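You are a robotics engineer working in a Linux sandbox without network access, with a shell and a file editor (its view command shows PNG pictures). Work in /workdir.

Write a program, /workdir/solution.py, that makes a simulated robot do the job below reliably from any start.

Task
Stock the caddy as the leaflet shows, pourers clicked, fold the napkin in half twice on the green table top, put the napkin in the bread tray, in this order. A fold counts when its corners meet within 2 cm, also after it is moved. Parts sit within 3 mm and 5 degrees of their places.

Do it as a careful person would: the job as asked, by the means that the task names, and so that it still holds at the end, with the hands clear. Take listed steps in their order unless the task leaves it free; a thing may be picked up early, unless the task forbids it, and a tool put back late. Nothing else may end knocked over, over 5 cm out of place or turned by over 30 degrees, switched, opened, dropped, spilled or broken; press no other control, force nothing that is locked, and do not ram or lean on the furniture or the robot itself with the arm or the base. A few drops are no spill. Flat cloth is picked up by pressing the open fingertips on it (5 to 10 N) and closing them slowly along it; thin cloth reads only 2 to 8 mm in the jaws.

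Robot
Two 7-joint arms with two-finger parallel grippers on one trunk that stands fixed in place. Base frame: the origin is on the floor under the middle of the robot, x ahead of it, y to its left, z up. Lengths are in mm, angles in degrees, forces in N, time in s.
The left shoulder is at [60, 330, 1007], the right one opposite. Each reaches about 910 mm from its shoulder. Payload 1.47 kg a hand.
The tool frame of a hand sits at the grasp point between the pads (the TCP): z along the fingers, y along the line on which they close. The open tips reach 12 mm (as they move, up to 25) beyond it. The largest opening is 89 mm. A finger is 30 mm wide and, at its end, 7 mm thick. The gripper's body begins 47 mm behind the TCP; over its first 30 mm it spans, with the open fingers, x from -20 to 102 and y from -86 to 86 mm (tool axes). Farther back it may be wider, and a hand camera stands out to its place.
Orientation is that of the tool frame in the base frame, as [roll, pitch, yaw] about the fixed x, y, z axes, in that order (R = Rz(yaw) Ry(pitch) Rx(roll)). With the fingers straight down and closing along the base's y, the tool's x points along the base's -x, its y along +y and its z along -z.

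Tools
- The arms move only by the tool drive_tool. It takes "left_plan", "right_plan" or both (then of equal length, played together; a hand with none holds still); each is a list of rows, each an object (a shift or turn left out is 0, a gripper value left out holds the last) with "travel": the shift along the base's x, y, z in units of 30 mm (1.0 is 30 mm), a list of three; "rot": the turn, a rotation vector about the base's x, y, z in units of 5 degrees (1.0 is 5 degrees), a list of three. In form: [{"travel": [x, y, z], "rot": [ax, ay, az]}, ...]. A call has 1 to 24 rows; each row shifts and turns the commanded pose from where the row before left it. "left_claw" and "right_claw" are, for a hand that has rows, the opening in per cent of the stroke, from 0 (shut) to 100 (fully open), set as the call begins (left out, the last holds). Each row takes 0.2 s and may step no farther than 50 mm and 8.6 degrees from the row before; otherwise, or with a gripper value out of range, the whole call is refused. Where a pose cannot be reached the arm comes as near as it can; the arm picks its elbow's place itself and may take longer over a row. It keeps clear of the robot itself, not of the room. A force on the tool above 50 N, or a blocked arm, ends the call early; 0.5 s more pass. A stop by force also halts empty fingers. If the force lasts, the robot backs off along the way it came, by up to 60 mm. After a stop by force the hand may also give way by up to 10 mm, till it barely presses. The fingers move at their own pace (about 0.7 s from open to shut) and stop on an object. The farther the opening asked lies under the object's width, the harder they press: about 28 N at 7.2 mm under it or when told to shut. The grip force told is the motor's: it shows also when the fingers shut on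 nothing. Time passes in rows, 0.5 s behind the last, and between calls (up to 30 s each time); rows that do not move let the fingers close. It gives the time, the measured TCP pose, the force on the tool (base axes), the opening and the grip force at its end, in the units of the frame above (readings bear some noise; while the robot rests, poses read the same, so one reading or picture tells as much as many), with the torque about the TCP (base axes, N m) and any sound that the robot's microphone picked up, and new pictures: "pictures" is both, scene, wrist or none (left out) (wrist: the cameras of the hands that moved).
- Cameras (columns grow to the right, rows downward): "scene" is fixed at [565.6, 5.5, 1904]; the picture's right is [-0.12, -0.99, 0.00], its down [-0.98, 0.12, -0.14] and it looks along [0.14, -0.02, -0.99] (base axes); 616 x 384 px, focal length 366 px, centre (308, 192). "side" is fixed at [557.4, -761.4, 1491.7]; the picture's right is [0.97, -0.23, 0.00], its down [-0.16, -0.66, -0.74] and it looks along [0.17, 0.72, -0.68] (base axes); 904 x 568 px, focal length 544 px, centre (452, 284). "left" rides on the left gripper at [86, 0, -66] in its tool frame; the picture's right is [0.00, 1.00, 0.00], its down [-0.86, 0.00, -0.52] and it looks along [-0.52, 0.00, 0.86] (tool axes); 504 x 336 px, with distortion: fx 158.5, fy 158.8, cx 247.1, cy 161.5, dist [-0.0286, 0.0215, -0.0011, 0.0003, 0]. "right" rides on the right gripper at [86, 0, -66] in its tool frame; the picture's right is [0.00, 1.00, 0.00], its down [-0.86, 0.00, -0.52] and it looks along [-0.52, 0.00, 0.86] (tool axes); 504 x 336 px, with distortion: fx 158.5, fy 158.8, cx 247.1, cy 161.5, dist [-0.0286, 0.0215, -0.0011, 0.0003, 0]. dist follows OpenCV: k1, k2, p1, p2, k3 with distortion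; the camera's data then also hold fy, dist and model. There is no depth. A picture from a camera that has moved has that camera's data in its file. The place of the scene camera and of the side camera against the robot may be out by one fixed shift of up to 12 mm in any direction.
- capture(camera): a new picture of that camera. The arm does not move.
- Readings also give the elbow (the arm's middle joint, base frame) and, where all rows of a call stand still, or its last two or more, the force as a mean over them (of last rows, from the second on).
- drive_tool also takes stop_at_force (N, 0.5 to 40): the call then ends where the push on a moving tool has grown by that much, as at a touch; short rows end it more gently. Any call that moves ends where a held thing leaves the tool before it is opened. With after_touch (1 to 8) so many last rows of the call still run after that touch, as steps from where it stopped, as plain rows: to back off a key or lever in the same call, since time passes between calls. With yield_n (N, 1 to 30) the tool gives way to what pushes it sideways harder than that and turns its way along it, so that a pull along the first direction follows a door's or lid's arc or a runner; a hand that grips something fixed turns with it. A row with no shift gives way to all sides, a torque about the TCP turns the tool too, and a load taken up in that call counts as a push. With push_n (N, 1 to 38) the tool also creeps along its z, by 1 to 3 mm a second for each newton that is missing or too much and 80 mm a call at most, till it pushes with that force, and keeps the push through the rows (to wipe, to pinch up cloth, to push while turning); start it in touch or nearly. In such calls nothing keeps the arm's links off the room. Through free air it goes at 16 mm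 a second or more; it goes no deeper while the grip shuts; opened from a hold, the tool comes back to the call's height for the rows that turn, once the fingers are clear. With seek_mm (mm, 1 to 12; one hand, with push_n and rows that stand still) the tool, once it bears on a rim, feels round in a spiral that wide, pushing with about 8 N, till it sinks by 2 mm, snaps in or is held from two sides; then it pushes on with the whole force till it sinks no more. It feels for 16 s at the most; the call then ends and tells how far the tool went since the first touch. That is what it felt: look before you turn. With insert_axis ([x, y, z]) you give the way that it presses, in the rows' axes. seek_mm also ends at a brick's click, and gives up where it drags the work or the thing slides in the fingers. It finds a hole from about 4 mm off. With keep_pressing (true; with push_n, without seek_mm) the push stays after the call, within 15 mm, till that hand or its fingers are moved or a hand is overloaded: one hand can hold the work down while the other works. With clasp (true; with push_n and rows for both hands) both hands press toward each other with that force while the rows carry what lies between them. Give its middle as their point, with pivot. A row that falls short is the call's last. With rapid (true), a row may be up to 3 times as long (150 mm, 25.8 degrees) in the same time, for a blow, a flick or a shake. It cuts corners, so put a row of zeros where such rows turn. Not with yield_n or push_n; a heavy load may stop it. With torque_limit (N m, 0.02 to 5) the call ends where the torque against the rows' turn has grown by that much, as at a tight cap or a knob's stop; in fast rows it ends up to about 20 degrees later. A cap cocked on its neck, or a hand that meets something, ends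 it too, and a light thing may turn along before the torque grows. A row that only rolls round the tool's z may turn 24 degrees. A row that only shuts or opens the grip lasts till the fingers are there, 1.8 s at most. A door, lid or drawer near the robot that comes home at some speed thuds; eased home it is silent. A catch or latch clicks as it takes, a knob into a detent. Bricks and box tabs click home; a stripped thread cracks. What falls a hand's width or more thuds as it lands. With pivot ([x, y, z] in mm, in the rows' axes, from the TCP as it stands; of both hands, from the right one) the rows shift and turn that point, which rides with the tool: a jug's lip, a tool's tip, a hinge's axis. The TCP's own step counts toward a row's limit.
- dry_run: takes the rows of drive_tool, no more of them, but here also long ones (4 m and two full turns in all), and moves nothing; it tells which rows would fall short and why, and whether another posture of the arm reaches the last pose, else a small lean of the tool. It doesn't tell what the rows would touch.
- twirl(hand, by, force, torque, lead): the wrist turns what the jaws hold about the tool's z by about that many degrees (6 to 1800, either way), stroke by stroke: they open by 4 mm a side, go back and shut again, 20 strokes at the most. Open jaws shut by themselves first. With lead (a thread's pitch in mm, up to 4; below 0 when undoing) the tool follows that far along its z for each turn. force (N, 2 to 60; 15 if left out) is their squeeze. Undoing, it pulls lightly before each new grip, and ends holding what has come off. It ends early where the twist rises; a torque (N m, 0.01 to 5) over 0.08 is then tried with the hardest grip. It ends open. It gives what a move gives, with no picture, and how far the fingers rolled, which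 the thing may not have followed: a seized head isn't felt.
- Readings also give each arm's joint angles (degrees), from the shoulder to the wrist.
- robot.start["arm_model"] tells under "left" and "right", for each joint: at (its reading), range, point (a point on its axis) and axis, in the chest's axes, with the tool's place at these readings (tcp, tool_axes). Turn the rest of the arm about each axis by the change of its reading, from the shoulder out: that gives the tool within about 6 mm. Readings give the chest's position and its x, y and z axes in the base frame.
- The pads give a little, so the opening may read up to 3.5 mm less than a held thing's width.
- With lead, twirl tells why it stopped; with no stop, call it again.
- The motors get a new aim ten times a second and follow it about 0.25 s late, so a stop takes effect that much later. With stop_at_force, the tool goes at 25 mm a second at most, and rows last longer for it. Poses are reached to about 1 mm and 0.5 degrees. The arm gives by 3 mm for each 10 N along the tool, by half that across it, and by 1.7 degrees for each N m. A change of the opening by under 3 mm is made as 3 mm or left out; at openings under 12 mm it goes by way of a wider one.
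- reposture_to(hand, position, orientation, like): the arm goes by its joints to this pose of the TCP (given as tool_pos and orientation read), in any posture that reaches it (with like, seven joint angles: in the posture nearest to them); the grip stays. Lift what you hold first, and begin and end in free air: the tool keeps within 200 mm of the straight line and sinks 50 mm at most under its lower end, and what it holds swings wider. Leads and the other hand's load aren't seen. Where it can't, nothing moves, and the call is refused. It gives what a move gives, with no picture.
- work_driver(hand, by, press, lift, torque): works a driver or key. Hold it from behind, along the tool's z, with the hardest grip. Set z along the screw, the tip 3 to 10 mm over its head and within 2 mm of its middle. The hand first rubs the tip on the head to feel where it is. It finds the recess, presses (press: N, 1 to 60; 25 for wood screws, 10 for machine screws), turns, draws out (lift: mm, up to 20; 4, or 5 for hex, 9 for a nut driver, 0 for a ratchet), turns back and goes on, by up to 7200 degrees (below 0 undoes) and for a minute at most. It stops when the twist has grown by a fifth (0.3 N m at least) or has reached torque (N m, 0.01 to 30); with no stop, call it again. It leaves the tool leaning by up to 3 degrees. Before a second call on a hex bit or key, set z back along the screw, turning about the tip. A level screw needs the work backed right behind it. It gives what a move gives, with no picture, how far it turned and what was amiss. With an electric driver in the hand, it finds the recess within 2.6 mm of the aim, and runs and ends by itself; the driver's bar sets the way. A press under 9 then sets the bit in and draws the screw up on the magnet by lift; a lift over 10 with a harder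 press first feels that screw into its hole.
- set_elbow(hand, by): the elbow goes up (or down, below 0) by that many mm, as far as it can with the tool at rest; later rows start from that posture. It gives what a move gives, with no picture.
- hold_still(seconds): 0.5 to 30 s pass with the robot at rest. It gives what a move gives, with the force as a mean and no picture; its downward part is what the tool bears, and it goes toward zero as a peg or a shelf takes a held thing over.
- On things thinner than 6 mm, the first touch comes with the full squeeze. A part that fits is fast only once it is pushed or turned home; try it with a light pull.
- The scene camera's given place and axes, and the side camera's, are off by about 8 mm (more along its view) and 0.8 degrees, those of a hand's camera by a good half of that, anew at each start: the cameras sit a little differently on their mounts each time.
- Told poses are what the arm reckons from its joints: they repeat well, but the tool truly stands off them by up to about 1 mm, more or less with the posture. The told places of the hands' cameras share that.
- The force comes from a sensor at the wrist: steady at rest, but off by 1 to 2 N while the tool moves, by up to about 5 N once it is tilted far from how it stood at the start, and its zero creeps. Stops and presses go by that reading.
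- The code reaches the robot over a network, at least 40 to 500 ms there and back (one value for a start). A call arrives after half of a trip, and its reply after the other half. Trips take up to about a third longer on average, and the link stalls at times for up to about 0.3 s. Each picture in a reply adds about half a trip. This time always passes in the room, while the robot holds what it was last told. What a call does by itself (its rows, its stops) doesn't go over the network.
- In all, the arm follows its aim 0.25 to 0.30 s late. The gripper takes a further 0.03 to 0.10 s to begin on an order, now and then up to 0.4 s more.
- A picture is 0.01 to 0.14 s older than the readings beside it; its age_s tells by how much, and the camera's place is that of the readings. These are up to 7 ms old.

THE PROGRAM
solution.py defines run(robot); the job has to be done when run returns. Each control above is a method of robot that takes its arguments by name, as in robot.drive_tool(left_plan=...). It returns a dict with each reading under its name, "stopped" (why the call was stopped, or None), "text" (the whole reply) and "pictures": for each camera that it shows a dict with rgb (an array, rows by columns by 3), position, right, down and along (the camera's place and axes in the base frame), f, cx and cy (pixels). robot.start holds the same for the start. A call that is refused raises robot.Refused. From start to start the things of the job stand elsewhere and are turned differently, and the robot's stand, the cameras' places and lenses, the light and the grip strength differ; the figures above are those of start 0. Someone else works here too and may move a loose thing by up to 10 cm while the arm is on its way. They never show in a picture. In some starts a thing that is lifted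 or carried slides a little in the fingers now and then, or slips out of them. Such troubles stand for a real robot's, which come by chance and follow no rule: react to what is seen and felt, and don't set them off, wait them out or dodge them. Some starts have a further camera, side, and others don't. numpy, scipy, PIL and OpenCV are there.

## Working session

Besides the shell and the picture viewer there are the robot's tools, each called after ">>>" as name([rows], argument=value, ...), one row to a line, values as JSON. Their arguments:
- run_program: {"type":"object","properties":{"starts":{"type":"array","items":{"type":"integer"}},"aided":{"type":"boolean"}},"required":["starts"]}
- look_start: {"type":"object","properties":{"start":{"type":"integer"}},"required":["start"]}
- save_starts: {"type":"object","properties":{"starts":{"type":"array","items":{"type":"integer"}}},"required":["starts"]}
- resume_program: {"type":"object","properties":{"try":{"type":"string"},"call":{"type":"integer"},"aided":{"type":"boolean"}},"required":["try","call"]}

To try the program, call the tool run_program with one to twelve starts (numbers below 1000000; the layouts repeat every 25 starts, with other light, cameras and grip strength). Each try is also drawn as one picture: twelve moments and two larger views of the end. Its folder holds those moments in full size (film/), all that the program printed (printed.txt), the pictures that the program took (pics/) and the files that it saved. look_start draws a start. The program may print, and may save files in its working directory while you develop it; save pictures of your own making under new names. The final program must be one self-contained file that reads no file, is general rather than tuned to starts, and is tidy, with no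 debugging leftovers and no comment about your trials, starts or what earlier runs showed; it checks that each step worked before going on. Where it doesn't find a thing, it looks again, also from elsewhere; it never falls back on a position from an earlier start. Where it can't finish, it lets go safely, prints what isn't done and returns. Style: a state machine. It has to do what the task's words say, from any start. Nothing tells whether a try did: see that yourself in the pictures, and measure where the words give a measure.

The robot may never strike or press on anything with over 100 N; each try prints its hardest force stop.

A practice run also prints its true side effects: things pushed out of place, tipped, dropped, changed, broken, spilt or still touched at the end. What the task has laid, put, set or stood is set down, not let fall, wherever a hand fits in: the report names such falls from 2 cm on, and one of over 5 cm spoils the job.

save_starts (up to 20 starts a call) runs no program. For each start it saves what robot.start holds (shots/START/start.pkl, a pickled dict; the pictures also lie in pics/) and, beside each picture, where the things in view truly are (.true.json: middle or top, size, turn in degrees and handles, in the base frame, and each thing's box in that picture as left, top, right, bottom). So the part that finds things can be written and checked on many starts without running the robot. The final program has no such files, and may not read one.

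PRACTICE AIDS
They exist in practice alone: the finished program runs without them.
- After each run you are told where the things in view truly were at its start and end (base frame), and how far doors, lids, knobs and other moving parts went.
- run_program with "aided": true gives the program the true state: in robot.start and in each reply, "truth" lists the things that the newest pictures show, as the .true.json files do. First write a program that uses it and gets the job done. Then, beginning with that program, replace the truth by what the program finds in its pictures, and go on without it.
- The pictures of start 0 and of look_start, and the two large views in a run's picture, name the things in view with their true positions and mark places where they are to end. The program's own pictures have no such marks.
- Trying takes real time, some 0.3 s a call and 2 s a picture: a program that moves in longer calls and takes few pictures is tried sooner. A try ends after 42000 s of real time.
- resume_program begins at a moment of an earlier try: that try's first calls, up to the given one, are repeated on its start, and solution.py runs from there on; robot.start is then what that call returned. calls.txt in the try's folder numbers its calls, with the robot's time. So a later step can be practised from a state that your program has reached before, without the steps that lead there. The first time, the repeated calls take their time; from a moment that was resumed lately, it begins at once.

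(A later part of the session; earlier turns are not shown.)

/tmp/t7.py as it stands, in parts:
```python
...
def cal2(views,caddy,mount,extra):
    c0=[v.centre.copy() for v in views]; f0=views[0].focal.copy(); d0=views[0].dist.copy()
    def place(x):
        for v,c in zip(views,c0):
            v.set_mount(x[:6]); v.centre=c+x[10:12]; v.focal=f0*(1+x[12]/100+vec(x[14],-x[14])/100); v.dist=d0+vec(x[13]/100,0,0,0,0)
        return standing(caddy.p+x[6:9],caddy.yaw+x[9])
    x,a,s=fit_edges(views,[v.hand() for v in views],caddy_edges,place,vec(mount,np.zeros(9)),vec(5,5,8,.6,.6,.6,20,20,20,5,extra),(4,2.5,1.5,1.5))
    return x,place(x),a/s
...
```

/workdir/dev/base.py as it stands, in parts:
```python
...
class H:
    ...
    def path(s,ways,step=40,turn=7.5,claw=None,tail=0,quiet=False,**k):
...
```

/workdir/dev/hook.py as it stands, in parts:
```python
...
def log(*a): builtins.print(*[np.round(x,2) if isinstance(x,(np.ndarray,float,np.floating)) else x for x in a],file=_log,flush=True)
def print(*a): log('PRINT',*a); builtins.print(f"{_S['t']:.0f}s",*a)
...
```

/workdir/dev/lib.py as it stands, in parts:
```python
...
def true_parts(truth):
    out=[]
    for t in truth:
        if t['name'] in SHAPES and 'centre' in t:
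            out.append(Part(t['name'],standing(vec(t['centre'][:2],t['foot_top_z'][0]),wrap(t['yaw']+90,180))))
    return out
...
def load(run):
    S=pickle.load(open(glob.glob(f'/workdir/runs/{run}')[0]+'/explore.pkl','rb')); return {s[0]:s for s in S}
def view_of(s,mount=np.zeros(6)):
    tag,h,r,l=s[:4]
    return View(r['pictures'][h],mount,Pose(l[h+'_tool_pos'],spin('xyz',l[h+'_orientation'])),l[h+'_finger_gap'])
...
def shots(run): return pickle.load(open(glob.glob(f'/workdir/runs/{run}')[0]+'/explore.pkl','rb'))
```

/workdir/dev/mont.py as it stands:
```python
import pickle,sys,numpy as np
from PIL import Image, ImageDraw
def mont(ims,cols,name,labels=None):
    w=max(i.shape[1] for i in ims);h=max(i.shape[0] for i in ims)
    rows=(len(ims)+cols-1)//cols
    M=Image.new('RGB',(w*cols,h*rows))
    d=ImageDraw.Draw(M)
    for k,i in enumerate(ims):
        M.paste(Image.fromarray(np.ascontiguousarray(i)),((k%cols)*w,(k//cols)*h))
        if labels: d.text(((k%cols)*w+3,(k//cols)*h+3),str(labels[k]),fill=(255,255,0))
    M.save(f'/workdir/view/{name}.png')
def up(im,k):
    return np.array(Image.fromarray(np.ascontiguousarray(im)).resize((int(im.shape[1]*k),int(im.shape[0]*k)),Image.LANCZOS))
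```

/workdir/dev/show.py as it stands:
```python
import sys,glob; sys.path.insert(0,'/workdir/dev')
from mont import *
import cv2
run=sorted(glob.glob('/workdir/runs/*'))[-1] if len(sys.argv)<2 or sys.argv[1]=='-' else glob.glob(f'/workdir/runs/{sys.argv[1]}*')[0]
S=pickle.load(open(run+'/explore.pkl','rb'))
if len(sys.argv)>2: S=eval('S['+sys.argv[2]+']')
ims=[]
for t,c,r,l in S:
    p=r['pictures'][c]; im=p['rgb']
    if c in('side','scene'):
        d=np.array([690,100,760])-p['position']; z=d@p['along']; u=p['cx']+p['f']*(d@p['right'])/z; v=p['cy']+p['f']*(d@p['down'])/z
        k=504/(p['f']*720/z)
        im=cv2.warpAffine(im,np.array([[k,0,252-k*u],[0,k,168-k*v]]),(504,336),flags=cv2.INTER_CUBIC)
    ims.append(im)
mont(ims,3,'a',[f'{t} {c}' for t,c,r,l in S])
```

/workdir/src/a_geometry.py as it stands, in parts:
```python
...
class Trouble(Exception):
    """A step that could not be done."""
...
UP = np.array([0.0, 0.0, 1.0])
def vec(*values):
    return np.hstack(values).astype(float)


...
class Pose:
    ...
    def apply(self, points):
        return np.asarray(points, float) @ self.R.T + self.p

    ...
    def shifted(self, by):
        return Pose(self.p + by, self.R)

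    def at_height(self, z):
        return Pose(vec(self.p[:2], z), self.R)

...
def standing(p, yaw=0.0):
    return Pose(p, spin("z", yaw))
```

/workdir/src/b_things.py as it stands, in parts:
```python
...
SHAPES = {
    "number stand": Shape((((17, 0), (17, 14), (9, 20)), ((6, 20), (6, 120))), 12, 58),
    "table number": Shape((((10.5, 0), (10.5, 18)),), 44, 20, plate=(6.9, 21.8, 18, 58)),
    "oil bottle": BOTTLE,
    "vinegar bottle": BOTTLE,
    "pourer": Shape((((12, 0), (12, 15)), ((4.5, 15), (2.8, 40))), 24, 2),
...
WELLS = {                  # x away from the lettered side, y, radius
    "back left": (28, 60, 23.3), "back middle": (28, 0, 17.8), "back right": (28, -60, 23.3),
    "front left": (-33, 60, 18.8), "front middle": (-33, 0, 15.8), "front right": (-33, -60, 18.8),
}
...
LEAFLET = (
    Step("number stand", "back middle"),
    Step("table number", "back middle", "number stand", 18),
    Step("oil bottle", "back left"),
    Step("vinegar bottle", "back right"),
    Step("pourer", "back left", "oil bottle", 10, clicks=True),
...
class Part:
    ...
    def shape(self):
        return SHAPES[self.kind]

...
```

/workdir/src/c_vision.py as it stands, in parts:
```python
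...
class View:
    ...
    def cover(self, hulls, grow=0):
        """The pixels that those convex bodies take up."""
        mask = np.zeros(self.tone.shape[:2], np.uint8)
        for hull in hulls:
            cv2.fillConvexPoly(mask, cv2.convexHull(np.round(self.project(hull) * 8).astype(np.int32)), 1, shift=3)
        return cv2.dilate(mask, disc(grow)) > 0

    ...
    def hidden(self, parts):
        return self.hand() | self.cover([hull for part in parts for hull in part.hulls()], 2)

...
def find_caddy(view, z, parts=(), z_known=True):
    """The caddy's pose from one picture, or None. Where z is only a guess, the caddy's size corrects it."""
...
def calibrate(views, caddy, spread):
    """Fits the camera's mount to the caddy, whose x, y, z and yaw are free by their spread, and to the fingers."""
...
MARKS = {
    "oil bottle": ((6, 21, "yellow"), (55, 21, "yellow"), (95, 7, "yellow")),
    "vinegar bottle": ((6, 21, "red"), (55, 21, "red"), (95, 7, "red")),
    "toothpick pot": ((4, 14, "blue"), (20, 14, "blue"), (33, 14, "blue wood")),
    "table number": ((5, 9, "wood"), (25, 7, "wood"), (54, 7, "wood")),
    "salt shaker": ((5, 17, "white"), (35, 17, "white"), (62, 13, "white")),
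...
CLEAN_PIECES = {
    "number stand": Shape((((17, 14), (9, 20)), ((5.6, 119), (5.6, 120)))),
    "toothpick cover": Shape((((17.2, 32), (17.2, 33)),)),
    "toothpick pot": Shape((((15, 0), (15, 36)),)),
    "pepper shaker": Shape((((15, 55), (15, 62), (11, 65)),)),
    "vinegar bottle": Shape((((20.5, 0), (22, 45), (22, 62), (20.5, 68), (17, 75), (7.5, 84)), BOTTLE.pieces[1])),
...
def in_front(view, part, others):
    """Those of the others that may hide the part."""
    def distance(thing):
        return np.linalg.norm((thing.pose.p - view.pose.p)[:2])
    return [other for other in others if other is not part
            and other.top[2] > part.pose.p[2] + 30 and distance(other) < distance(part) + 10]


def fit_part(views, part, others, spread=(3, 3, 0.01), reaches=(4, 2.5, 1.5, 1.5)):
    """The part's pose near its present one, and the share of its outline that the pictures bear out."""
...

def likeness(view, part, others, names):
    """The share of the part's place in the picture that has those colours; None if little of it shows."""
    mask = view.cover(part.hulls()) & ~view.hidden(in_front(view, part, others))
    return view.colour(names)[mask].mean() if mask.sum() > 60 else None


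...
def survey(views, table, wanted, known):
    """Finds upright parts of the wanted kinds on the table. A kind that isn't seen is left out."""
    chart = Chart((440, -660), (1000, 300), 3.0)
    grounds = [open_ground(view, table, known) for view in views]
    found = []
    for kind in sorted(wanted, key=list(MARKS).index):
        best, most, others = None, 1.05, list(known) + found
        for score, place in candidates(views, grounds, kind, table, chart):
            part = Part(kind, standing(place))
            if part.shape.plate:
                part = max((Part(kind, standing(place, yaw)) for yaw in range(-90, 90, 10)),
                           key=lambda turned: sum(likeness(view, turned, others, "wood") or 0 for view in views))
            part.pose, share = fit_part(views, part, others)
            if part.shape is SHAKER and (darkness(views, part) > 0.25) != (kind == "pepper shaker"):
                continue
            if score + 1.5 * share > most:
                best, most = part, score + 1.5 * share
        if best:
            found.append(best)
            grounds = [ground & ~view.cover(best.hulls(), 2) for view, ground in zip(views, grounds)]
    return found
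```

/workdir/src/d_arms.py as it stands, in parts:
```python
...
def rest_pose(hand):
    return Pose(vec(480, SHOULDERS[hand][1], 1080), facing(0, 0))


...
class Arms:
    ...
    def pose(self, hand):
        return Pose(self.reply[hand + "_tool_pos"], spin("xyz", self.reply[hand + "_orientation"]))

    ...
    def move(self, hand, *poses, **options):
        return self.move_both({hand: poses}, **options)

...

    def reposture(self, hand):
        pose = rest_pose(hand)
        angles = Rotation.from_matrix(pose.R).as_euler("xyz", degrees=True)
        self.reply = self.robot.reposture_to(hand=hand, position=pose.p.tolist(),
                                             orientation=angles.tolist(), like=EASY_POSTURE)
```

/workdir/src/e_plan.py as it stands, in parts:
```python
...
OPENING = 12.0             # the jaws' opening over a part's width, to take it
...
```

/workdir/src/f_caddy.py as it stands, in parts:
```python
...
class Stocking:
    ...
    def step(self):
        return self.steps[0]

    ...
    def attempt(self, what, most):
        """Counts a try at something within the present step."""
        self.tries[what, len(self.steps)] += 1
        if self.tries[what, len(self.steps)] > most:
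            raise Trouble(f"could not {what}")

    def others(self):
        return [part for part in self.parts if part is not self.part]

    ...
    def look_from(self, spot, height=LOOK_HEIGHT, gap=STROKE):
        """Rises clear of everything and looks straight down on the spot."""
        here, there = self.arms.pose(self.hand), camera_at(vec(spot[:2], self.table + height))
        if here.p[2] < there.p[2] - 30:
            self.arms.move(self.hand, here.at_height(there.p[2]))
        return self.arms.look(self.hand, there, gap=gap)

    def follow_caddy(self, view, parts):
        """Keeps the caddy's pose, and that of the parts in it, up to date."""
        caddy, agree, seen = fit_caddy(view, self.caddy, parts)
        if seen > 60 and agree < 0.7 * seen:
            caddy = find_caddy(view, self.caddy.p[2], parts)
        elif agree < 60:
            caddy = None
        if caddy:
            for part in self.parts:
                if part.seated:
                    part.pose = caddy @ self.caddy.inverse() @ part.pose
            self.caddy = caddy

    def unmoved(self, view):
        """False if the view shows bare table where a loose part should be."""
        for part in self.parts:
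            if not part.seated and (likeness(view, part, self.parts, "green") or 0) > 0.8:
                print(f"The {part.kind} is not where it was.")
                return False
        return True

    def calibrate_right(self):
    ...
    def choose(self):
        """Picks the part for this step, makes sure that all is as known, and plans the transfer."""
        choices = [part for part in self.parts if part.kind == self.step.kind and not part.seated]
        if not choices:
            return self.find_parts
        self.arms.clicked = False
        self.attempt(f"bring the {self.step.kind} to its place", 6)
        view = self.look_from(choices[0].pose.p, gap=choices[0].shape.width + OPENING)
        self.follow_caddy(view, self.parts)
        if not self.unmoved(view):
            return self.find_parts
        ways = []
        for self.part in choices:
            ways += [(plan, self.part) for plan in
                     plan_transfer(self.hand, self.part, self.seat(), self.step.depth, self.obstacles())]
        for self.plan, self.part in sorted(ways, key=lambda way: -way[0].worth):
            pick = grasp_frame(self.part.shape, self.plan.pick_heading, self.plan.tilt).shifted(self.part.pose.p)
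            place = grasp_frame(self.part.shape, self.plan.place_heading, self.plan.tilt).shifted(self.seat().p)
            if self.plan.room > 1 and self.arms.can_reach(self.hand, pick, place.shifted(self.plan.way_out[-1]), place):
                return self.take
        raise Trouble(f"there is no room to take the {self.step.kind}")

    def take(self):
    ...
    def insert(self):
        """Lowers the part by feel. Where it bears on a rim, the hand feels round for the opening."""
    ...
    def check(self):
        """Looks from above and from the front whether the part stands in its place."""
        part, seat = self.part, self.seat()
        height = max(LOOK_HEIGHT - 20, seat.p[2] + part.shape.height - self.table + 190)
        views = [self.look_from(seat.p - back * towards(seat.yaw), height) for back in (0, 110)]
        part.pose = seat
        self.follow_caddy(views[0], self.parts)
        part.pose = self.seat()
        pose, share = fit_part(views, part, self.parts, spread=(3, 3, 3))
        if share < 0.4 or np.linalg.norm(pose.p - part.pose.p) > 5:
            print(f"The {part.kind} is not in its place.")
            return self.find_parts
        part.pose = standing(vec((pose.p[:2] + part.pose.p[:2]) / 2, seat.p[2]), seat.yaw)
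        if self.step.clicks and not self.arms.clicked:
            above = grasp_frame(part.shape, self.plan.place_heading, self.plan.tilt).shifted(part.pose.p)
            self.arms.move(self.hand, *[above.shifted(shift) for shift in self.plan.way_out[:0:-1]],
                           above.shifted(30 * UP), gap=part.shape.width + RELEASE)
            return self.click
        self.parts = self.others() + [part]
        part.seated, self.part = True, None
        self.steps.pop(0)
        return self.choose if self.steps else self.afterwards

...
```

```bash
cd /workdir && cat > /tmp/j.py <<'E'
import sys; sys.path.insert(0,'dev')
from lib import *
st=pickle.load(open('shots/0/start.pkl','rb'))
for h in ('left','right'): print(h,[j['range'] for j in st['arm_model'][h]['joints']] if 'joints' in st['arm_model'][h] else st['arm_model'][h])
for run in ('013_start11','013_start22'):
    print(run)
    for s in shots(run):
        if s[1]=='right' and ('choose' in s[0] or 'aim' in s[0]): print(s[0],s[3]['right_tool_pos'],s[3]['right_joint angles'],s[3]['right_elbow'])
E
python3 /tmp/j.py; cat dev/kin.py
```

```text
left {'at': [40.16, -12.15, -13.07, 112.53, -2.79, 79.32, -152.1], 'range': [[-175.0, 175.0], [-116.0, 118.0], [-175.0, 175.0], [-3.0, 181.0], [-175.0, 175.0], [-95.0, 178.0], [-175.0, 175.0]], 'point': [[60.0, 330.0, 0.0], [60.0, 330.0, 0.0], [12.9, 369.8, 286.4], [58.7, 346.6, 297.2], [370.7, 185.8, 309.8], [370.7, 185.8, 309.8], [437.9, 150.3, 212.8]], 'axis': [[0.0, 0.0, -1.0], [0.6449, 0.7643, 0.0], [0.1609, -0.1358, -0.9776], [0.4591, 0.8871, -0.0476], [-0.8686, 0.4595, 0.1852], [0.4677, 0.8839, 0.0002], [-0.0002, -0.0001, 1.0]], 'slides': [False, False, False, False, False, False, False], 'tcp': [437.9, 150.3, 63.0], 'tool_axes': [[-1.0, -0.0003, -0.0002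], [-0.0003, 1.0, 0.0001], [0.0002, 0.0001, -1.0]]}
right {'at': [78.07, -35.89, -43.92, 119.58, -24.01, 88.12, -139.08], 'range': [[-175.0, 175.0], [-116.0, 118.0], [-175.0, 175.0], [-3.0, 181.0], [-175.0, 175.0], [-95.0, 178.0], [-175.0, 175.0]], 'point': [[60.0, -330.0, 0.0], [60.0, -330.0, 0.0], [24.5, -498.1, 237.4], [66.5, -475.6, 259.5], [347.5, -273.6, 319.1], [347.5, -273.6, 319.1], [404.9, -223.8, 222.1]], 'axis': [[0.0, 0.0, 1.0], [-0.9784, 0.2067, 0.0], [-0.1212, -0.5736, 0.8101], [-0.5885, 0.6987, 0.4067], [0.755, 0.655, -0.0327], [-0.6553, 0.7554, 0.0], [0.0, 0.0, -1.0]], 'slides': [False, False, False, False, False, False, False], 'tcp': [404.9, -223.8, 72.3], 'tool_axes': [[-1.0, -0.0005, 0.0], [-0.0005, 1.0, 0.0], [0.0, 0.0, -1.0]]}
013_start11
19 Stocking.choose [661.6, -226.7, 959.0] [82.7, 52.8, -88.0, 112.1, 71.4, 48.0, -31.9] [142.0, -104.0, 1183.1]
23 Stocking.aim [836.0, -225.0, 915.3] [44.3, 69.1, -71.2, 65.7, 74.1, 52.3, -20.9] [295.1, -169.9, 1095.9]
26 Stocking.choose [509.9, -329.6, 959.4] [109.6, 50.1, -115.0, 144.7, 72.2, 47.7, -49.9] [34.1, -116.0, 1212.0]
30 Stocking.aim [837.3, -225.5, 981.1] [41.8, 63.3, -70.5, 60.7, 66.1, 56.4, -15.9] [294.1, -187.0, 1123.0]
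33 Stocking.choose [652.8, -159.5, 960.5] [88.3, 51.6, -85.7, 110.5, 65.4, 44.8, -21.4] [119.2, -100.0, 1185.8]
37 Stocking.aim [793.0, -151.0, 877.6] [57.8, 73.2, -73.5, 72.0, 62.9, 48.8, 11.3] [254.0, -116.1, 1077.0]
40 Stocking.choose [654.1, -313.2, 959.4] [76.7, 40.0, -84.6, 117.0, 66.2, 40.3, -41.2] [154.9, -154.9, 1228.1]
44 Stocking.aim [794.9, -299.8, 877.7] [39.5, 56.2, -57.4, 82.8, 78.1, 46.9, -58.5] [287.9, -199.1, 1147.0]
47 Stocking.choose [582.3, -87.7, 960.0] [106.5, 51.3, -90.6, 118.6, 59.8, 42.4, -9.8] [46.1, -95.9, 1191.0]
51 Stocking.aim [836.6, -163.5, 944.2] [38.4, 73.7, -73.3, 39.2, 50.6, 64.9, 32.1] [315.0, -192.0, 1075.0]
54 Stocking.choose [581.2, -88.3, 960.2] [106.9, 39.3, -86.0, 120.8, 45.8, 33.2, -2.1] [55.2, -134.0, 1230.9]
58 Stocking.aim [834.5, -286.6, 942.6] [29.1, 45.8, -37.3, 80.8, 80.3, 29.2, -68.7] [283.9, -241.0, 1181.1]
61 Stocking.choose [592.1, -311.5, 959.8] [101.3, 20.2, -99.2, 132.9, 43.3, 23.9, -29.0] [92.0, -228.0, 1284.9]
65 Stocking.aim [775.2, -225.8, 875.0] [53.1, 52.8, -51.0, 93.8, 57.0, 17.6, -11.9] [244.9, -152.1, 1157.9]
68 Stocking.choose [514.0, -260.8, 959.6] [132.0, 32.2, -120.7, 145.9, 47.9, 27.3, -24.1] [4.0, -201.0, 1269.0]
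72 Stocking.aim [774.1, -226.2, 903.4] [169.8, -70.8, -105.0, 51.6, 86.4, -60.9, -133.4] [345.9, -329.9, 1090.1]
80 Stocking.choose [590.7, -150.7, 959.6] [156.7, -54.7, -93.3, 96.3, 94.7, -74.9, -104.2] [302.0, -377.3, 1174.1]
013_start22
13 Stocking.choose [652.1, -242.4, 961.5] [83.2, 39.3, -82.7, 116.2, 59.1, 37.0, -28.9] [134.2, -147.0, 1230.0]
17 Stocking.aim [836.5, -223.3, 915.6] [42.0, 63.5, -61.1, 66.3, 62.8, 46.3, -17.7] [294.1, -181.0, 1115.0]
20 Stocking.choose [556.6, -357.9, 960.7] [103.3, 30.9, -109.3, 137.2, 60.5, 34.1, -46.9] [76.9, -187.1, 1267.0]
24 Stocking.aim [838.0, -224.3, 982.5] [37.8, 58.0, -58.6, 59.3, 52.8, 52.8, -11.6] [294.9, -204.0, 1139.1]
27 Stocking.choose [641.5, -135.8, 959.9] [89.6, 38.9, -77.8, 113.0, 48.9, 34.1, -10.4] [112.9, -137.9, 1228.1]
31 Stocking.aim [793.9, -148.5, 878.4] [55.3, 66.9, -64.1, 72.5, 50.8, 43.3, 15.7] [257.1, -128.1, 1100.9]
34 Stocking.choose [661.7, -322.8, 960.8] [70.5, 28.8, -75.0, 116.8, 52.4, 31.7, -34.7] [159.0, -202.8, 1257.0]
38 Stocking.aim [794.6, -298.4, 877.9] [34.0, 49.9, -45.5, 83.6, 66.8, 39.3, -55.0] [286.0, -223.1, 1166.9]
41 Stocking.choose [507.2, -109.2, 961.4] [128.5, 43.7, -102.4, 135.2, 50.2, 35.0, -4.4] [-21.1, -145.9, 1225.9]
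45 Stocking.aim [833.1, -162.8, 945.2] [50.9, 67.4, -67.6, 64.3, 48.7, 42.7, 17.2] [273.0, -145.0, 1101.0]
48 Stocking.choose [500.8, -11.5, 960.9] [125.0, 45.0, -92.5, 124.4, 43.1, 37.5, 11.7] [-15.2, -132.0, 1216.0]
52 Stocking.aim [831.1, -283.9, 945.2] [31.2, 48.2, -43.5, 76.8, 67.6, 37.6, -54.3] [287.0, -233.8, 1174.0]
55 Stocking.choose [592.6, -292.9, 960.8] [102.0, 21.7, -98.1, 132.3, 43.3, 24.7, -26.7] [90.2, -219.9, 1281.9]
59 Stocking.aim [773.3, -222.4, 875.4] [54.4, 53.4, -52.0, 94.3, 57.1, 17.3, -12.1] [241.7, -147.0, 1155.8]
62 Stocking.choose [542.8, -256.0, 961.3] [122.9, 28.8, -112.7, 140.4, 45.8, 26.6, -22.2] [34.1, -199.9, 1273.0]
66 Stocking.aim [774.4, -224.2, 904.6] [58.5, 56.0, -63.0, 93.0, 77.7, 29.7, -34.7] [234.0, -136.1, 1150.9]
69 Stocking.choose [564.9, -103.6, 960.8] [111.0, 48.8, -93.4, 123.5, 58.3, 40.6, -10.6] [30.9, -107.1, 1202.0]
73 Stocking.aim [773.5, -162.0, 874.5] [64.7, 66.8, -66.8, 88.5, 70.8, 29.3, -9.4] [222.1, -100.2, 1102.8]
76 Stocking.choose [566.1, -194.3, 960.5] [110.1, 42.9, -98.7, 131.1, 60.9, 37.0, -23.9] [42.1, -130.0, 1227.1]
80 Stocking.aim [774.6, -283.2, 875.6] [50.0, 54.1, -58.6, 94.4, 90.1, 32.7, -59.5] [257.0, -164.9, 1155.9]
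120 Stocking.choose [741.2, -283.2, 959.4] [61.7, 73.8, -95.5, 94.4, 91.4, 68.6, -37.0] [239.2, -108.0, 1093.8]
124 Stocking.aim [775.4, -282.9, 878.4] [58.3, 75.0, -81.9, 95.5, 109.0, 54.2, -57.4] [254.0, -115.0, 1076.2]
import numpy as np
from scipy.spatial.transform import Rotation as Rot
class Kin:
    def __init__(s,start,h):
        m=start['arm_model'][h]; s.at=np.array(m['at']); s.rng=np.array(m['range']); s.pt=np.array(m['point']); s.ax=np.array(m['axis'])
        s.ax/=np.linalg.norm(s.ax,axis=1)[:,None]
        s.tcp=np.array(m['tcp']); s.R=np.array(m['tool_axes']).T; s.o=np.array(start['chest position'])
    def fk(s,q):
        R=np.eye(3);t=np.zeros(3);P=[];A=[]
        for i in range(7):
            P.append(R@s.pt[i]+t);A.append(R@s.ax[i])
            Ri=Rot.from_rotvec(s.ax[i]*np.radians(q[i]-s.at[i])).as_matrix()
            t=t+R@(s.pt[i]-Ri@s.pt[i]);R=R@Ri
        return R@s.tcp+t+s.o,R@s.R,np.array(P)+s.o,np.array(A)
    def ik(s,p,R,q0,it=60):
        q=np.array(q0,float)
        for _ in range(it):
            p1,R1,P,A=s.fk(q)
            e=np.r_[p-p1,200*Rot.from_matrix(R@R1.T).as_rotvec()]
            if np.linalg.norm(e)<.05: break
            J=np.vstack([np.cross(A,p1-P).T,200*A.T]); J[:,2]=0
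            dq=np.degrees(J.T@np.linalg.solve(J@J.T+100*np.eye(6),e))
            q=np.clip(q+dq/max(1,abs(dq).max()/15),s.rng[:,0],s.rng[:,1])
        return q,np.linalg.norm(e)
```

```bash
cd /workdir && cat > /tmp/mk3.py <<'E'
import sys; sys.path.insert(0,'dev')
from lib import *
CAL=pickle.load(open('dev/cal2.pkl','rb'))
for d in sorted(glob.glob('runs/013_*')):
    V=[view_of(s) for s in shots(d[5:])[:5]]
    m,c,q=calibrate(V,find_caddy(V[0],762,z_known=False),(20,20,20,5)); CAL[d[5:]]=(m,(c.p,c.yaw))
pickle.dump(CAL,open('dev/cal2.pkl','wb'))
E
python3 /tmp/mk3.py; cat > /tmp/t20.py <<'E'
import sys,re; sys.path.insert(0,'dev')
from lib import *
CAL=pickle.load(open('dev/cal2.pkl','rb'))
from collections import defaultdict
R=defaultdict(list)
for run,(m,(cp,cy)) in CAL.items():
    if not run.startswith('013'): continue
    S=shots(run); L=open(f'runs/{run}/log.txt').read()
    n=Counter()
    for kind,body in re.findall(r'Stocking.check (.*)\n((?:  .*\n)+)',L):
        ids=[int(i) for i in re.findall(r'shot (\d+)',body)]
        n[kind]+=1
        if n[kind]>2: continue
        V=[view_of(S[i],m) for i in ids]; off=cp-[810,-225,762]
        T=true_parts(S[ids[0]][2]['truth'])
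        for p in T: p.pose=p.pose.shifted(off)
        c=[p for p in T if p.kind==kind and p.pose.p[0]>760 and p.pose.p[2]>745]
        if not c: continue
        p=min(c,key=lambda p:np.linalg.norm(p.pose.p[:2]-V[0].pose.p[:2]))
        if kind=='table number': p.pose=standing(p.pose.p,0)
        base=p.pose; row=[]
        for dz in (0,12,-12):
            p.pose=base.shifted(dz*UP); pose,share=fit_part(V,p,T); row+=[share,np.linalg.norm(pose.p-p.pose.p)]
        R[kind].append(row)
for k,v in R.items():
    v=np.array(v); print(k,len(v),'share',v[:,0].min().round(2),v[:,0].mean().round(2),'dist',v[:,1].max().round(1),'adv up',(v[:,0]-v[:,2]).min().round(2),(v[:,0]-v[:,2]).mean().round(2),'adv down',(v[:,0]-v[:,4]).min().round(2),(v[:,0]-v[:,4]).mean().round(2))
E
python3 /tmp/t20.py
```

```text
number stand 8 share 0.76 0.88 dist 1.2 adv up 0.22 0.32 adv down 0.18 0.28
table number 8 share 0.74 0.82 dist 1.1 adv up 0.24 0.32 adv down 0.26 0.3
oil bottle 8 share 0.62 0.77 dist 1.9 adv up 0.26 0.35 adv down 0.08 0.24
vinegar bottle 9 share 0.6 0.81 dist 1.7 adv up 0.02 0.33 adv down 0.01 0.2
pourer 12 share 0.63 0.91 dist 1.3 adv up 0.27 0.47 adv down 0.03 0.28
toothpick pot 6 share 0.76 0.8 dist 0.8 adv up 0.02 0.12 adv down 0.15 0.23
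toothpick cover 6 share 0.67 0.81 dist 1.0 adv up 0.04 0.21 adv down -0.15 0.24
salt shaker 6 share 0.79 0.87 dist 1.2 adv up 0.04 0.1 adv down 0.18 0.29
pepper shaker 9 share 0.58 0.64 dist 2.3 adv up -0.02 0.07 adv down -0.05 0.08
```

```bash
cd /workdir && cat > /tmp/t21.py <<'E'
import sys,re; sys.path.insert(0,'dev')
from lib import *
CAL=pickle.load(open('dev/cal2.pkl','rb'))
from collections import defaultdict
R=defaultdict(lambda:([],[]))
def seat_of(i,caddy):
    s=LEAFLET[i]; mouth=caddy.apply(vec(WELLS[s.well][:2],0))
    if s.onto: mouth[2]+=SHAPES[s.onto].height-14
    return standing(mouth-s.depth*UP,caddy.yaw)
for run,(m,(cp,cy)) in CAL.items():
    if not run.startswith('013'): continue
    S=shots(run); L=open(f'runs/{run}/log.txt').read(); caddy=standing(cp,cy)
    for kind,body in re.findall(r'Stocking.check (.*)\n((?:  .*\n)+)',L)[:10]:
        ids=[int(i) for i in re.findall(r'shot (\d+)',body)]
        V=[view_of(S[i],m) for i in ids]; off=cp-[810,-225,762]
        T=true_parts(S[ids[0]][2]['truth'])
        for p in T: p.pose=p.pose.shifted(off)
        for i,s in enumerate(LEAFLET):
            seat=seat_of(i,caddy)
            if np.linalg.norm(seat.p[:2]-V[0].pose.p[:2])>70: continue
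            def there(kind): return [p for p in T if p.kind==kind and np.linalg.norm(p.pose.p[:2]-seat.p[:2])<6]
            if s.onto and not there(s.onto): continue
            if there(s.kind) and s.kind!=kind: continue
            p=(there(s.kind) or [Part(s.kind,seat)])[0]; p.pose=seat
            pose,share=fit_part(V,p,T)
            names=' '.join({n for _,_,c in MARKS[s.kind] for n in c.split()})
            if s.kind=='toothpick pot': names='blue'
            lk=np.mean([likeness(v,p,T,names) or 0 for v in V])
            R[s.kind][0 if there(s.kind) else 1].append([share,np.linalg.norm(pose.p-seat.p),lk])
for k,(a,b) in R.items():
    a=np.array(a);b=np.array(b).reshape(-1,3)
    print(k,len(a),len(b),'present share',a[:,0].min().round(2),'dist',a[:,1].max().round(1),'col',a[:,2].min().round(2),'| absent',*(('share',b[:,0].max().round(2),'col',b[:,2].max().round(2),'pass',((b[:,0]>.45)&(b[:,1]<4)).sum()) if len(b) else ()))
E
python3 /tmp/t21.py
```

```text
number stand 8 0 present share 0.75 dist 2.1 col 0.61 | absent
table number 8 8 present share 0.74 dist 1.5 col 0.94 | absent share 0.38 col 0.52 pass 0
oil bottle 8 16 present share 0.61 dist 2.5 col 0.88 | absent share 0.62 col 0.02 pass 5
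vinegar bottle 7 20 present share 0.75 dist 2.6 col 0.67 | absent share 0.47 col 0.01 pass 3
toothpick pot 6 16 present share 0.76 dist 2.2 col 0.52 | absent share 0.85 col 0.0 pass 16
pourer 12 15 present share 0.63 dist 2.5 col 0.54 | absent share 0.48 col 0.1 pass 0
salt shaker 6 26 present share 0.79 dist 1.9 col 0.8 | absent share 0.63 col 0.01 pass 17
pepper shaker 4 29 present share 0.58 dist 1.7 col 0.71 | absent share 0.7 col 0.02 pass 0
toothpick cover 6 6 present share 0.64 dist 2.3 col 0.65 | absent share 0.36 col 0.04 pass 0
```

```bash
cd /workdir && python3 - <<'E'
import re
def sub(f,a,b):
    s=open(f).read(); assert s.count(a)==1,(f,a,s.count(a)); open(f,'w').write(s.replace(a,b))
sub('src/c_vision.py','''def likeness(view, part, others, names):
    """The share of the part's place in the picture that has those colours; None if little of it shows."""
    mask = view.cover(part.hulls()) & ~view.hidden(in_front(view, part, others))
    return view.colour(names)[mask].mean() if mask.sum() > 60 else None
''','''def likeness(view, part, others, names=None):
    """The share of the part's place in the picture that has those colours, or its own; None if little shows."""
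    marks = MARKS[part.kind]
    hulls = [part.pose.apply(hull) for hull in CLEAN_PIECES.get(part.kind, part.shape).hulls()]
    mask = view.cover(hulls) & ~view.hidden(in_front(view, part, others))
    return view.colour(names or marks[len(marks) // 2][2])[mask].mean() if mask.sum() > 60 else None
''')
sub('src/c_vision.py','''likeness(view, turned, others, "wood") or 0''','''likeness(view, turned, others) or 0''')
sub('src/f_caddy.py','''        """False if the view shows bare table where a loose part should be."""
        for part in self.parts:
            if not part.seated and (likeness(view, part, self.parts, "green") or 0) > 0.8:
                print(f"The {part.kind} is not where it was.")
                return False
        return True
''','''        """False if the view shows bare table where a loose part should be. Two surveys settle such a doubt."""
        for part in self.parts:
            if (not part.seated and self.tries["doubt", part.kind] < 2
                    and (likeness(view, part, self.parts, "green") or 0) > 0.8):
                print(f"The {part.kind} is not where it was.")
                self.tries["doubt", part.kind] += 1
                return False
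        return True
''')
sub('src/f_caddy.py','''        pose, share = fit_part(views, part, self.parts, spread=(3, 3, 3))
        if share < 0.4 or np.linalg.norm(pose.p - part.pose.p) > 5:
''','''        pose, share = fit_part(views, part, self.parts)
        raised = fit_part(views, Part(part.kind, part.pose.shifted(12 * UP)), self.others())[1]
        colour = max(likeness(view, part, self.parts) or 0 for view in views)
        if share < max(0.45, raised - 0.15) or colour < 0.3 or np.linalg.norm(pose.p - part.pose.p) > 5:
''')
sub('src/f_caddy.py','''        view = self.look_from(choices[0].pose.p, gap=choices[0].shape.width + OPENING)
''','''        if self.arms.wound_up(self.hand):
            self.unwind()
        view = self.look_from(choices[0].pose.p, gap=choices[0].shape.width + OPENING)
''')
sub('src/f_caddy.py','''        raise Trouble(f"there is no room to take the {self.step.kind}")
''','''        self.attempt(f"find room to take the {self.step.kind}", 2)
        self.unwind()
        return self.find_parts
''')
sub('src/f_caddy.py','''    def follow_caddy(self, view, parts):''','''    def unwind(self):
        self.arms.move(self.hand, self.arms.pose(self.hand).at_height(rest_pose(self.hand).p[2]))
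        self.arms.reposture(self.hand)

    def follow_caddy(self, view, parts):''')
sub('src/d_arms.py','''    def reposture(self, hand):''','''    def wound_up(self, hand):
        """Whether the arm has drifted into a posture in which its joints may run to their ends."""
        angles = self.reply[hand + "_joint angles"]
        return max(map(abs, angles[::2])) > 140 or angles[1] < -30 or angles[5] < -10

    def reposture(self, hand):''')
E
sed -i "s/lk=np.mean(\[likeness(v,p,T,names) or 0 for v in V\])/lk=np.max([likeness(v,p,T) or 0 for v in V])/" /tmp/t21.py; python3 /tmp/t21.py; cat /tmp/t12.py
```

```text
number stand 8 0 present share 0.75 dist 2.1 col 0.78 | absent
table number 8 8 present share 0.74 dist 1.5 col 0.98 | absent share 0.38 col 0.67 pass 0
oil bottle 8 16 present share 0.61 dist 2.5 col 0.9 | absent share 0.62 col 0.02 pass 5
vinegar bottle 7 20 present share 0.75 dist 2.6 col 0.73 | absent share 0.47 col 0.01 pass 3
toothpick pot 6 16 present share 0.76 dist 2.2 col 0.62 | absent share 0.85 col 0.0 pass 16
pourer 12 15 present share 0.63 dist 2.5 col 0.62 | absent share 0.48 col 0.19 pass 0
salt shaker 6 26 present share 0.79 dist 1.9 col 0.83 | absent share 0.63 col 0.01 pass 17
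pepper shaker 4 29 present share 0.58 dist 1.7 col 0.92 | absent share 0.7 col 0.06 pass 0
toothpick cover 6 6 present share 0.64 dist 2.3 col 0.8 | absent share 0.36 col 0.08 pass 0
import sys; sys.path.insert(0,'dev')
from lib import *
CAL=pickle.load(open('dev/cal2.pkl','rb')); rng=np.random.default_rng(0)
R={}
for run,(m,(cp,cy)) in list(CAL.items())[::2]:
    S=shots(run); off=cp-[810,-225,762]
    for s in S:
        if s[3]['right_finger_force']>10 or not('choose' in s[0] or 'take' in s[0]): continue
        v=view_of(s,m); P=true_parts([t for t in s[2]['truth'] if t.get('tilt',0)<5])
        for p in P: p.pose=p.pose.shifted(off+vec(rng.normal(0,1,2),0))
        for p in P:
            if p.pose.p[2]>745: continue
            g=Part(p.kind,standing(vec(rng.uniform(540,730),rng.uniform(-480,-90),740)))
            for q,lab in ((p,1),(g,0)):
                if lab==0 and min(np.linalg.norm(o.pose.p-g.pose.p) for o in P)<45: continue
                l,n=likeness(v,q,P)
                if n>40:
                    full=v.cover(q.hulls())&~v.hidden(in_front(v,q,P))
                    R.setdefault((p.kind,lab),[]).append((l,1-v.colour('green')[full].mean(),fit_part([v],q,P,reaches=(2.5,1.5))[1],n))
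pickle.dump(R,open('/tmp/unm.pkl','wb'))
for k in sorted(R):
    r=np.array(R[k]); print(k,len(r),np.percentile(r[:,:3],[0,2,10] if k[1] else [50,90,98],axis=0).T.round(2).tolist())
```

```bash
cd /workdir && ls runs | head -40 | tr '\n' ' '; python3 dev/show.py 008_start9; cat runs/008_start9/log.txt | cut -c1-200; python3 - <<'E'
import pickle
S=pickle.load(open('/workdir/runs/008_start9/explore.pkl','rb'))
for i in (0,-2):
    print([t for t in S[i][2]['truth'] if t['name'] in('napkin','bread tray')])
E
```

```text
003_start0 004_start0 005_start18 006_start0 007_start15 007_start20 007_start24 007_start9 008_start15 008_start20 008_start24 008_start9 009_start3 009_start9 010_start0 010_start1 010_start14 010_start2 010_start5 010_start8 011_start10 011_start11 011_start12 011_start3 011_start4 011_start6 011_start7 011_start9 012_start11 012_start13 012_start16 012_start17 012_start18 012_start19 012_start21 012_start22 012_start36 012_start61 013_start11 013_start12 repost left 3.8 [480.5, 330.4, 1080.0] [3.6, -11.2, -3.2, 110.3, -0.7, 81.0, 0.5] None
repost right 7.4 [480.4, -329.6, 1080.0] [1.5, -11.3, -1.3, 110.5, -0.3, 80.8, 0.5] None
l t 10.4 p [590.4 250.  925.6] err [0.4 0.  0.6] 0.3 F [-0.1, -0.3, 0.4] gap 0.0 22.8
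r t 10.4 p [591.2 -39.3 925.6] err [1.2 0.7 0.6] 0.24 F [0.1, -0.3, 0.2] gap 0.0 22.5
l t 12.0 p [590.4 249.2 771.8] err [ 0.4 -0.8  0.8] 0.14 F [0.4, -0.1, 0.7] gap 0.0 22.8
r t 12.0 p [590.9 -39.3 772.1] err [0.9 0.7 1.1] 0.22 F [0.4, 0.0, 0.1] gap 0.0 22.8
l t 13.0 p [590.5 249.4 767. ] err [ 0.5 -0.6 -4. ] 0.14 F [0.1, 0.1, 0.0] gap 0.0 23.0
r t 13.0 p [590.  -39.5 766.4] err [ 0.   0.5 -4.6] 0.22 F [0.3, 0.2, -0.1] gap 0.0 22.1
l t 14.8 p [514.6 239.3 765.6] err [ 2.1 -0.1 -1.4] 0.52 F [0.9, 0.2, 5.3] gap 0.0 22.8
r t 14.8 p [514.3 -49.2 766. ] err [ 2.3  0.3 -0.4] 0.45 F [1.3, -0.2, 4.6] gap 0.0 22.4
l t 15.8 p [511.8 239.1 797.2] err [-2.8 -0.2 -3.4] 0.14 F [-0.1, 0.0, 0.1] gap 0.0 23.1
r t 15.8 p [512.6 -49.8 797. ] err [-1.7 -0.6 -4. ] 0.1 F [0.3, -0.1, -0.4] gap 0.0 22.5
l t 19.9 p [477.3 251.9 759. ] err [ 1.  -0.1  0.3] 0.33 F [-1.1, 0.7, 0.5] gap 44.4 0.1
r t 19.9 p [476.6 -58.5 758.6] err [ 0.3 -0.5 -0.1] 0.14 F [0.2, -0.1, -0.5] gap 43.9 0.0
l t 21.1 p [477.3 251.7 759.7] err [ 1.  -0.3  1. ] 0.32 F [-0.5, 0.8, 2.7] gap 1.6 27.7
r t 21.1 p [477.2 -58.2 761.1] err [ 0.9 -0.2  2.4] 0.32 F [0.9, -0.6, 3.8] gap 1.6 27.0
  nap pinch [[496.0, 269.0, 741.0], [488.0, -73.0, 750.0], [822.0, -85.0, 741.0], [822.0, 257.0, 741.0]] 1.0 750.0
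l t 25.4 p [535.9 251.5 908.4] err [ 0.5 -0.5  0.3] 0.33 F [-0.5, -0.2, 0.6] gap 1.6 27.8
r t 25.4 p [534.9 -57.5 908.1] err [-0.5  0.5  0. ] 0.17 F [0.1, 0.0, -0.4] gap 1.6 27.1
  nap top [[546.0, 268.0, 885.0], [541.0, -73.0, 894.0], [736.0, -92.0, 741.0], [746.0, 251.0, 741.0]] 0.64 894.0
l t 28.7 p [727.3 233.9 778.3] err [ 1.3 -0.1 -0.7] 0.17 F [0.2, 0.1, -0.1] gap 1.6 27.9
r t 28.7 p [715.2 -76.2 779. ] err [-0.8 -0.2  0. ] 0.1 F [-0.1, 0.2, -0.3] gap 1.6 26.7
  nap end [[727.0, 250.0, 754.0], [715.0, -91.0, 763.0], [748.0, -94.0, 741.0], [743.0, 250.0, 741.0]] 0.54 764.0
l t 30.0 p [727.3 234.3 778.8] err [ 1.3  0.3 -0.2] 0.14 F [0.3, 0.0, 0.3] gap 35.2 0.1
r t 30.0 p [715.6 -75.9 778.5] err [-0.4  0.1 -0.5] 0.1 F [0.1, -0.2, -0.1] gap 35.6 0.1
l t 31.4 p [727.4 233.3 849.5] err [ 1.4 -0.7  0.5] 0.1 F [0.1, -0.4, 0.4] gap 35.6 0.0
r t 31.4 p [715.5 -76.8 849.3] err [-0.5 -0.8  0.3] 0.1 F [0.1, 0.3, -0.1] gap 35.6 0.0
r t 34.5 p [ 559.7 -151.   924.1] err [-0.3 -1.  -0.9] 0.14 F [0.1, 0.1, -0.3] gap 88.8 0.0
l t 34.5 p [651.3  91.8 820.2] err [ 1.3 -0.2  0.2] 0.17 F [0.1, -0.1, 0.2] gap 88.8 0.1
  nap fold1 [[741.0, 249.0, 742.0], [731.0, -92.0, 742.0], [748.0, -94.0, 741.0], [743.0, 250.0, 741.0]] 0.54 759.0
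l t 35.6 p [651.7  92.1 758.3] err [1.7 0.1 0.3] 0.14 F [0.2, 0.0, 0.5] gap 88.8 0.1
l t 36.6 p [651.7  92.  753.9] err [ 1.7  0.  -4.1] 0.17 F [-0.2, 0.0, 2.4] gap 88.8 0.3
l t 39.9 p [653.3  91.7 753.1] err [ 1.6 -0.3 -0.8] 0.45 F [-1.1, -0.4, 7.0] gap 89.7 1.2
l t 41.1 p [651.1  92.2 808.1] err [-2.2  0.5 -5. ] 0.41 F [-0.2, 0.1, 0.2] gap 88.8 0.1
l t 47.3 p [560.6 251.1 874.7] err [ 0.6  1.1 -0.3] 0.67 F [-0.2, 0.0, 0.3] gap 88.8 0.1
  nap turned [[812.0, 4.0, 742.0], [473.0, 9.0, 736.0], [473.0, -7.0, 730.0], [812.0, 2.0, 741.0]] 0.55 758.0
l t 49.5 p [560.9  81.7 770.6] err [ 0.9  0.7 -0.4] 0.24 F [0.1, -0.3, 0.1] gap 0.0 22.6
l t 50.5 p [560.7  81.2 766.3] err [ 0.7  0.2 -4.7] 0.24 F [0.2, 0.2, 0.6] gap 0.0 22.6
l t 51.3 p [571.9  81.9 766. ] err [ 1.2  0.7 -0.3] 0.33 F [-1.0, 0.2, 3.3] gap 0.0 23.1
l t 52.1 p [570.6  82.  799.9] err [-1.3  0.1 -1.1] 0.33 F [-0.1, -0.2, 0.1] gap 0.0 22.6
  nap slid [[818.0, 4.0, 742.0], [482.0, 10.0, 742.0], [480.0, -6.0, 738.0], [818.0, 1.0, 741.0]] 0.54 758.0
l t 55.6 p [477.9 153.6 757.2] err [ 0.7 -0.1 -0.6] 0.45 F [-1.0, 0.3, 0.5] gap 44.4 0.0
r t 55.6 p [477.8   9.7 758.2] err [0.6 0.4 0.4] 0.39 F [-0.1, -0.3, -0.5] gap 43.9 0.1
l t 56.8 p [477.3 153.9 759.7] err [0.1 0.2 1.9] 0.28 F [-4.7, 0.6, 7.0] gap 3.2 28.0
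r t 56.8 p [476.5  10.1 760.2] err [-0.7  0.8  2.4] 0.49 F [-2.3, -0.6, 3.1] gap 2.1 27.7
  nap pinch [[816.0, 2.0, 742.0], [482.0, 11.0, 755.0], [485.0, -2.0, 751.0], [817.0, 1.0, 741.0]] 0.53 758.0
l t 60.1 p [537.  153.9 907.2] err [1.1 0.2 0.2] 0.29 F [-0.3, 0.0, 0.7] gap 2.1 27.5
r t 60.1 p [536.5   9.3 907.5] err [0.6 0.  0.5] 0.36 F [0.5, -0.5, -0.5] gap 2.1 28.1
  nap top [[731.0, -1.0, 742.0], [540.0, 10.0, 900.0], [540.0, -3.0, 897.0], [732.0, -2.0, 741.0]] 0.31 902.0
l t 63.0 p [711.7 148.7 778.3] err [ 0.7 -0.   0.5] 0.22 F [0.0, -1.3, 2.4] gap 2.1 28.3
r t 63.0 p [711.7   4.1 779.5] err [ 0.7 -0.2  1.7] 0.22 F [-0.1, -0.1, 1.8] gap 2.1 27.4
  nap end [[746.0, 1.0, 742.0], [712.0, 5.0, 771.0], [712.0, -8.0, 768.0], [746.0, 1.0, 741.0]] 0.26 772.0
l t 64.3 p [711.5 148.7 778.4] err [ 0.5 -0.   0.6] 0.15 F [-0.1, -0.5, 0.5] gap 35.2 0.0
r t 64.3 p [711.8   4.2 778.6] err [ 0.8 -0.1  0.8] 0.22 F [0.2, -0.3, -0.3] gap 35.2 0.2
l t 65.6 p [711.2 148.9 848. ] err [0.2 0.2 0.2] 0.15 F [0.0, -0.4, 0.4] gap 35.2 0.1
r t 65.6 p [711.6   4.5 848.8] err [0.6 0.2 1. ] 0.26 F [0.2, -0.2, 0.3] gap 35.2 0.1
r t 68.0 p [ 520.2 -200.2  975.3] err [ 0.2 -0.2  0.3] 0.41 F [0.1, 0.0, -0.5] gap 35.2 0.1
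l t 69.6 p [561.2  82.7 894.2] err [ 1.2  1.7 -0.8] 0.25 F [0.1, 0.2, -0.1] gap 35.2 0.0
  nap fold2 [[746.0, 1.0, 742.0], [744.0, 5.0, 743.0], [738.0, -6.0, 743.0], [746.0, 1.0, 741.0]] 0.28 766.0
  nap fold2 [[746.0, 1.0, 742.0], [744.0, 5.0, 743.0], [738.0, -6.0, 743.0], [746.0, 1.0, 741.0]] 0.28 766.0
l t 71.5 p [643.8  81.1 770.4] err [ 0.3  0.1 -0.6] 0.14 F [0.4, 0.2, 0.0] gap 0.0 21.4
l t 72.5 p [644.3  81.4 766.7] err [ 0.8  0.4 -4.3] 0.17 F [0.0, -0.1, 1.0] gap 0.0 21.3
l t 74.5 p [544.4  80.7 766.4] err [ 0.6 -0.7 -0.3] 0.49 F [1.4, -0.5, 4.9] gap 0.0 21.4
l t 75.3 p [542.3  81.8 797.4] err [-2.1  1.1 -4. ] 0.41 F [0.1, -0.2, 0.1] gap 0.0 21.9
  nap over [[647.0, 0.0, 742.0], [645.0, 5.0, 743.0], [638.0, -6.0, 743.0], [646.0, 1.0, 741.0]] 0.28 766.0
l t 79.3 p [477.1  79.9 759.2] err [ 0.8 -1.1  0.5] 0.33 F [-0.8, 0.7, 0.6] gap 58.0 0.1
l t 80.5 p [478.6  80.3 763.2] err [ 2.3 -0.7  4.5] 1.06 F [0.2, 0.6, 6.7] gap 3.7 27.5
  nap pinch [[645.0, 1.0, 742.0], [642.0, 6.0, 743.0], [632.0, -6.0, 743.0], [645.0, 1.0, 741.0]] 0.26 768.0
l t 83.8 p [590.9  80.5 973.7] err [ 1.5 -0.5  1. ] 0.42 F [-0.7, -0.1, 0.0] gap 3.2 28.1
  nap hang [[592.0, 15.0, 796.0], [597.0, 21.0, 800.0], [604.0, 8.0, 809.0], [583.0, 17.0, 794.0]] 0.08 974.0
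l t 88.7 p [826.9 436.4 927.3] err [ 1.5 -0.6 -0.4] 0.33 F [-0.5, 0.1, 0.2] gap 3.2 27.6
  nap over tray [[824.0, 371.0, 750.0], [836.0, 376.0, 754.0], [841.0, 364.0, 762.0], [810.0, 376.0, 748.0]] 0.09 928.0
l t 92.4 p [689.  437.3 783.8] err [0.6 0.3 1.1] 0.44 F [-0.9, -0.5, 2.4] gap 3.2 27.6
  nap down [[828.0, 366.0, 747.0], [839.0, 373.0, 747.0], [842.0, 365.0, 747.0], [821.0, 366.0, 747.0]] 0.23 784.0
l t 93.5 p [689.  437.7 782.7] err [0.6 0.7 0. ] 0.44 F [-0.6, 0.3, 0.3] gap 22.3 0.1
l t 97.1 p [721.3 437.7 900. ] err [0.3 0.7 0. ] 0.32 F [-0.5, 0.3, 0.4] gap 22.3 0.1
  nap done [[828.0, 365.0, 747.0], [839.0, 372.0, 747.0], [842.0, 364.0, 747.0], [821.0, 366.0, 747.0]] 0.24 780.0
  nap done [[828.0, 365.0, 747.0], [839.0, 372.0, 747.0], [842.0, 364.0, 747.0], [821.0, 366.0, 747.0]] 0.24 780.0
[{'name': 'napkin', 'centre': [658.0, 88.0, 741.0], 'corners': [[496.0, 269.0, 741.0], [488.0, -73.0, 750.0], [822.0, -85.0, 741.0], [822.0, 257.0, 741.0]], 'top_z': 750.0, 'own_corners': [[496.0, 269.0, 741.0], [488.0, -73.0, 750.0], [822.0, -85.0, 741.0], [822.0, 257.0, 741.0]], 'lies_open': 1.0}, {'name': 'bread tray', 'top': [761.0, 437.0, 746.0], 'size': [223.0, 223.0], 'yaw': -90.0}, {'name': 'bread tray', 'centre': [761.0, 437.0, 757.0], 'size': [235.0, 235.0, 35.0], 'yaw': -90.0, 'tilt': 0, 'foot_top_z': [740.0, 775.0]}]
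[{'name': 'napkin', 'centre': [752.0, 436.0, 758.0], 'corners': [[834.0, 511.0, 762.0], [673.0, 510.0, 755.0], [673.0, 350.0, 760.0], [842.0, 364.0, 747.0]], 'top_z': 780.0, 'own_corners': [[828.0, 365.0, 747.0], [839.0, 372.0, 747.0], [842.0, 364.0, 747.0], [821.0, 366.0, 747.0]], 'lies_open': 0.24}, {'name': 'bread tray', 'top': [761.0, 437.0, 746.0], 'size': [223.0, 223.0], 'yaw': -90.0}, {'name': 'bread tray', 'centre': [761.0, 437.0, 757.0], 'size': [235.0, 235.0, 35.0], 'yaw': -90.0, 'tilt': 0, 'foot_top_z': [740.0, 775.0]}]
```

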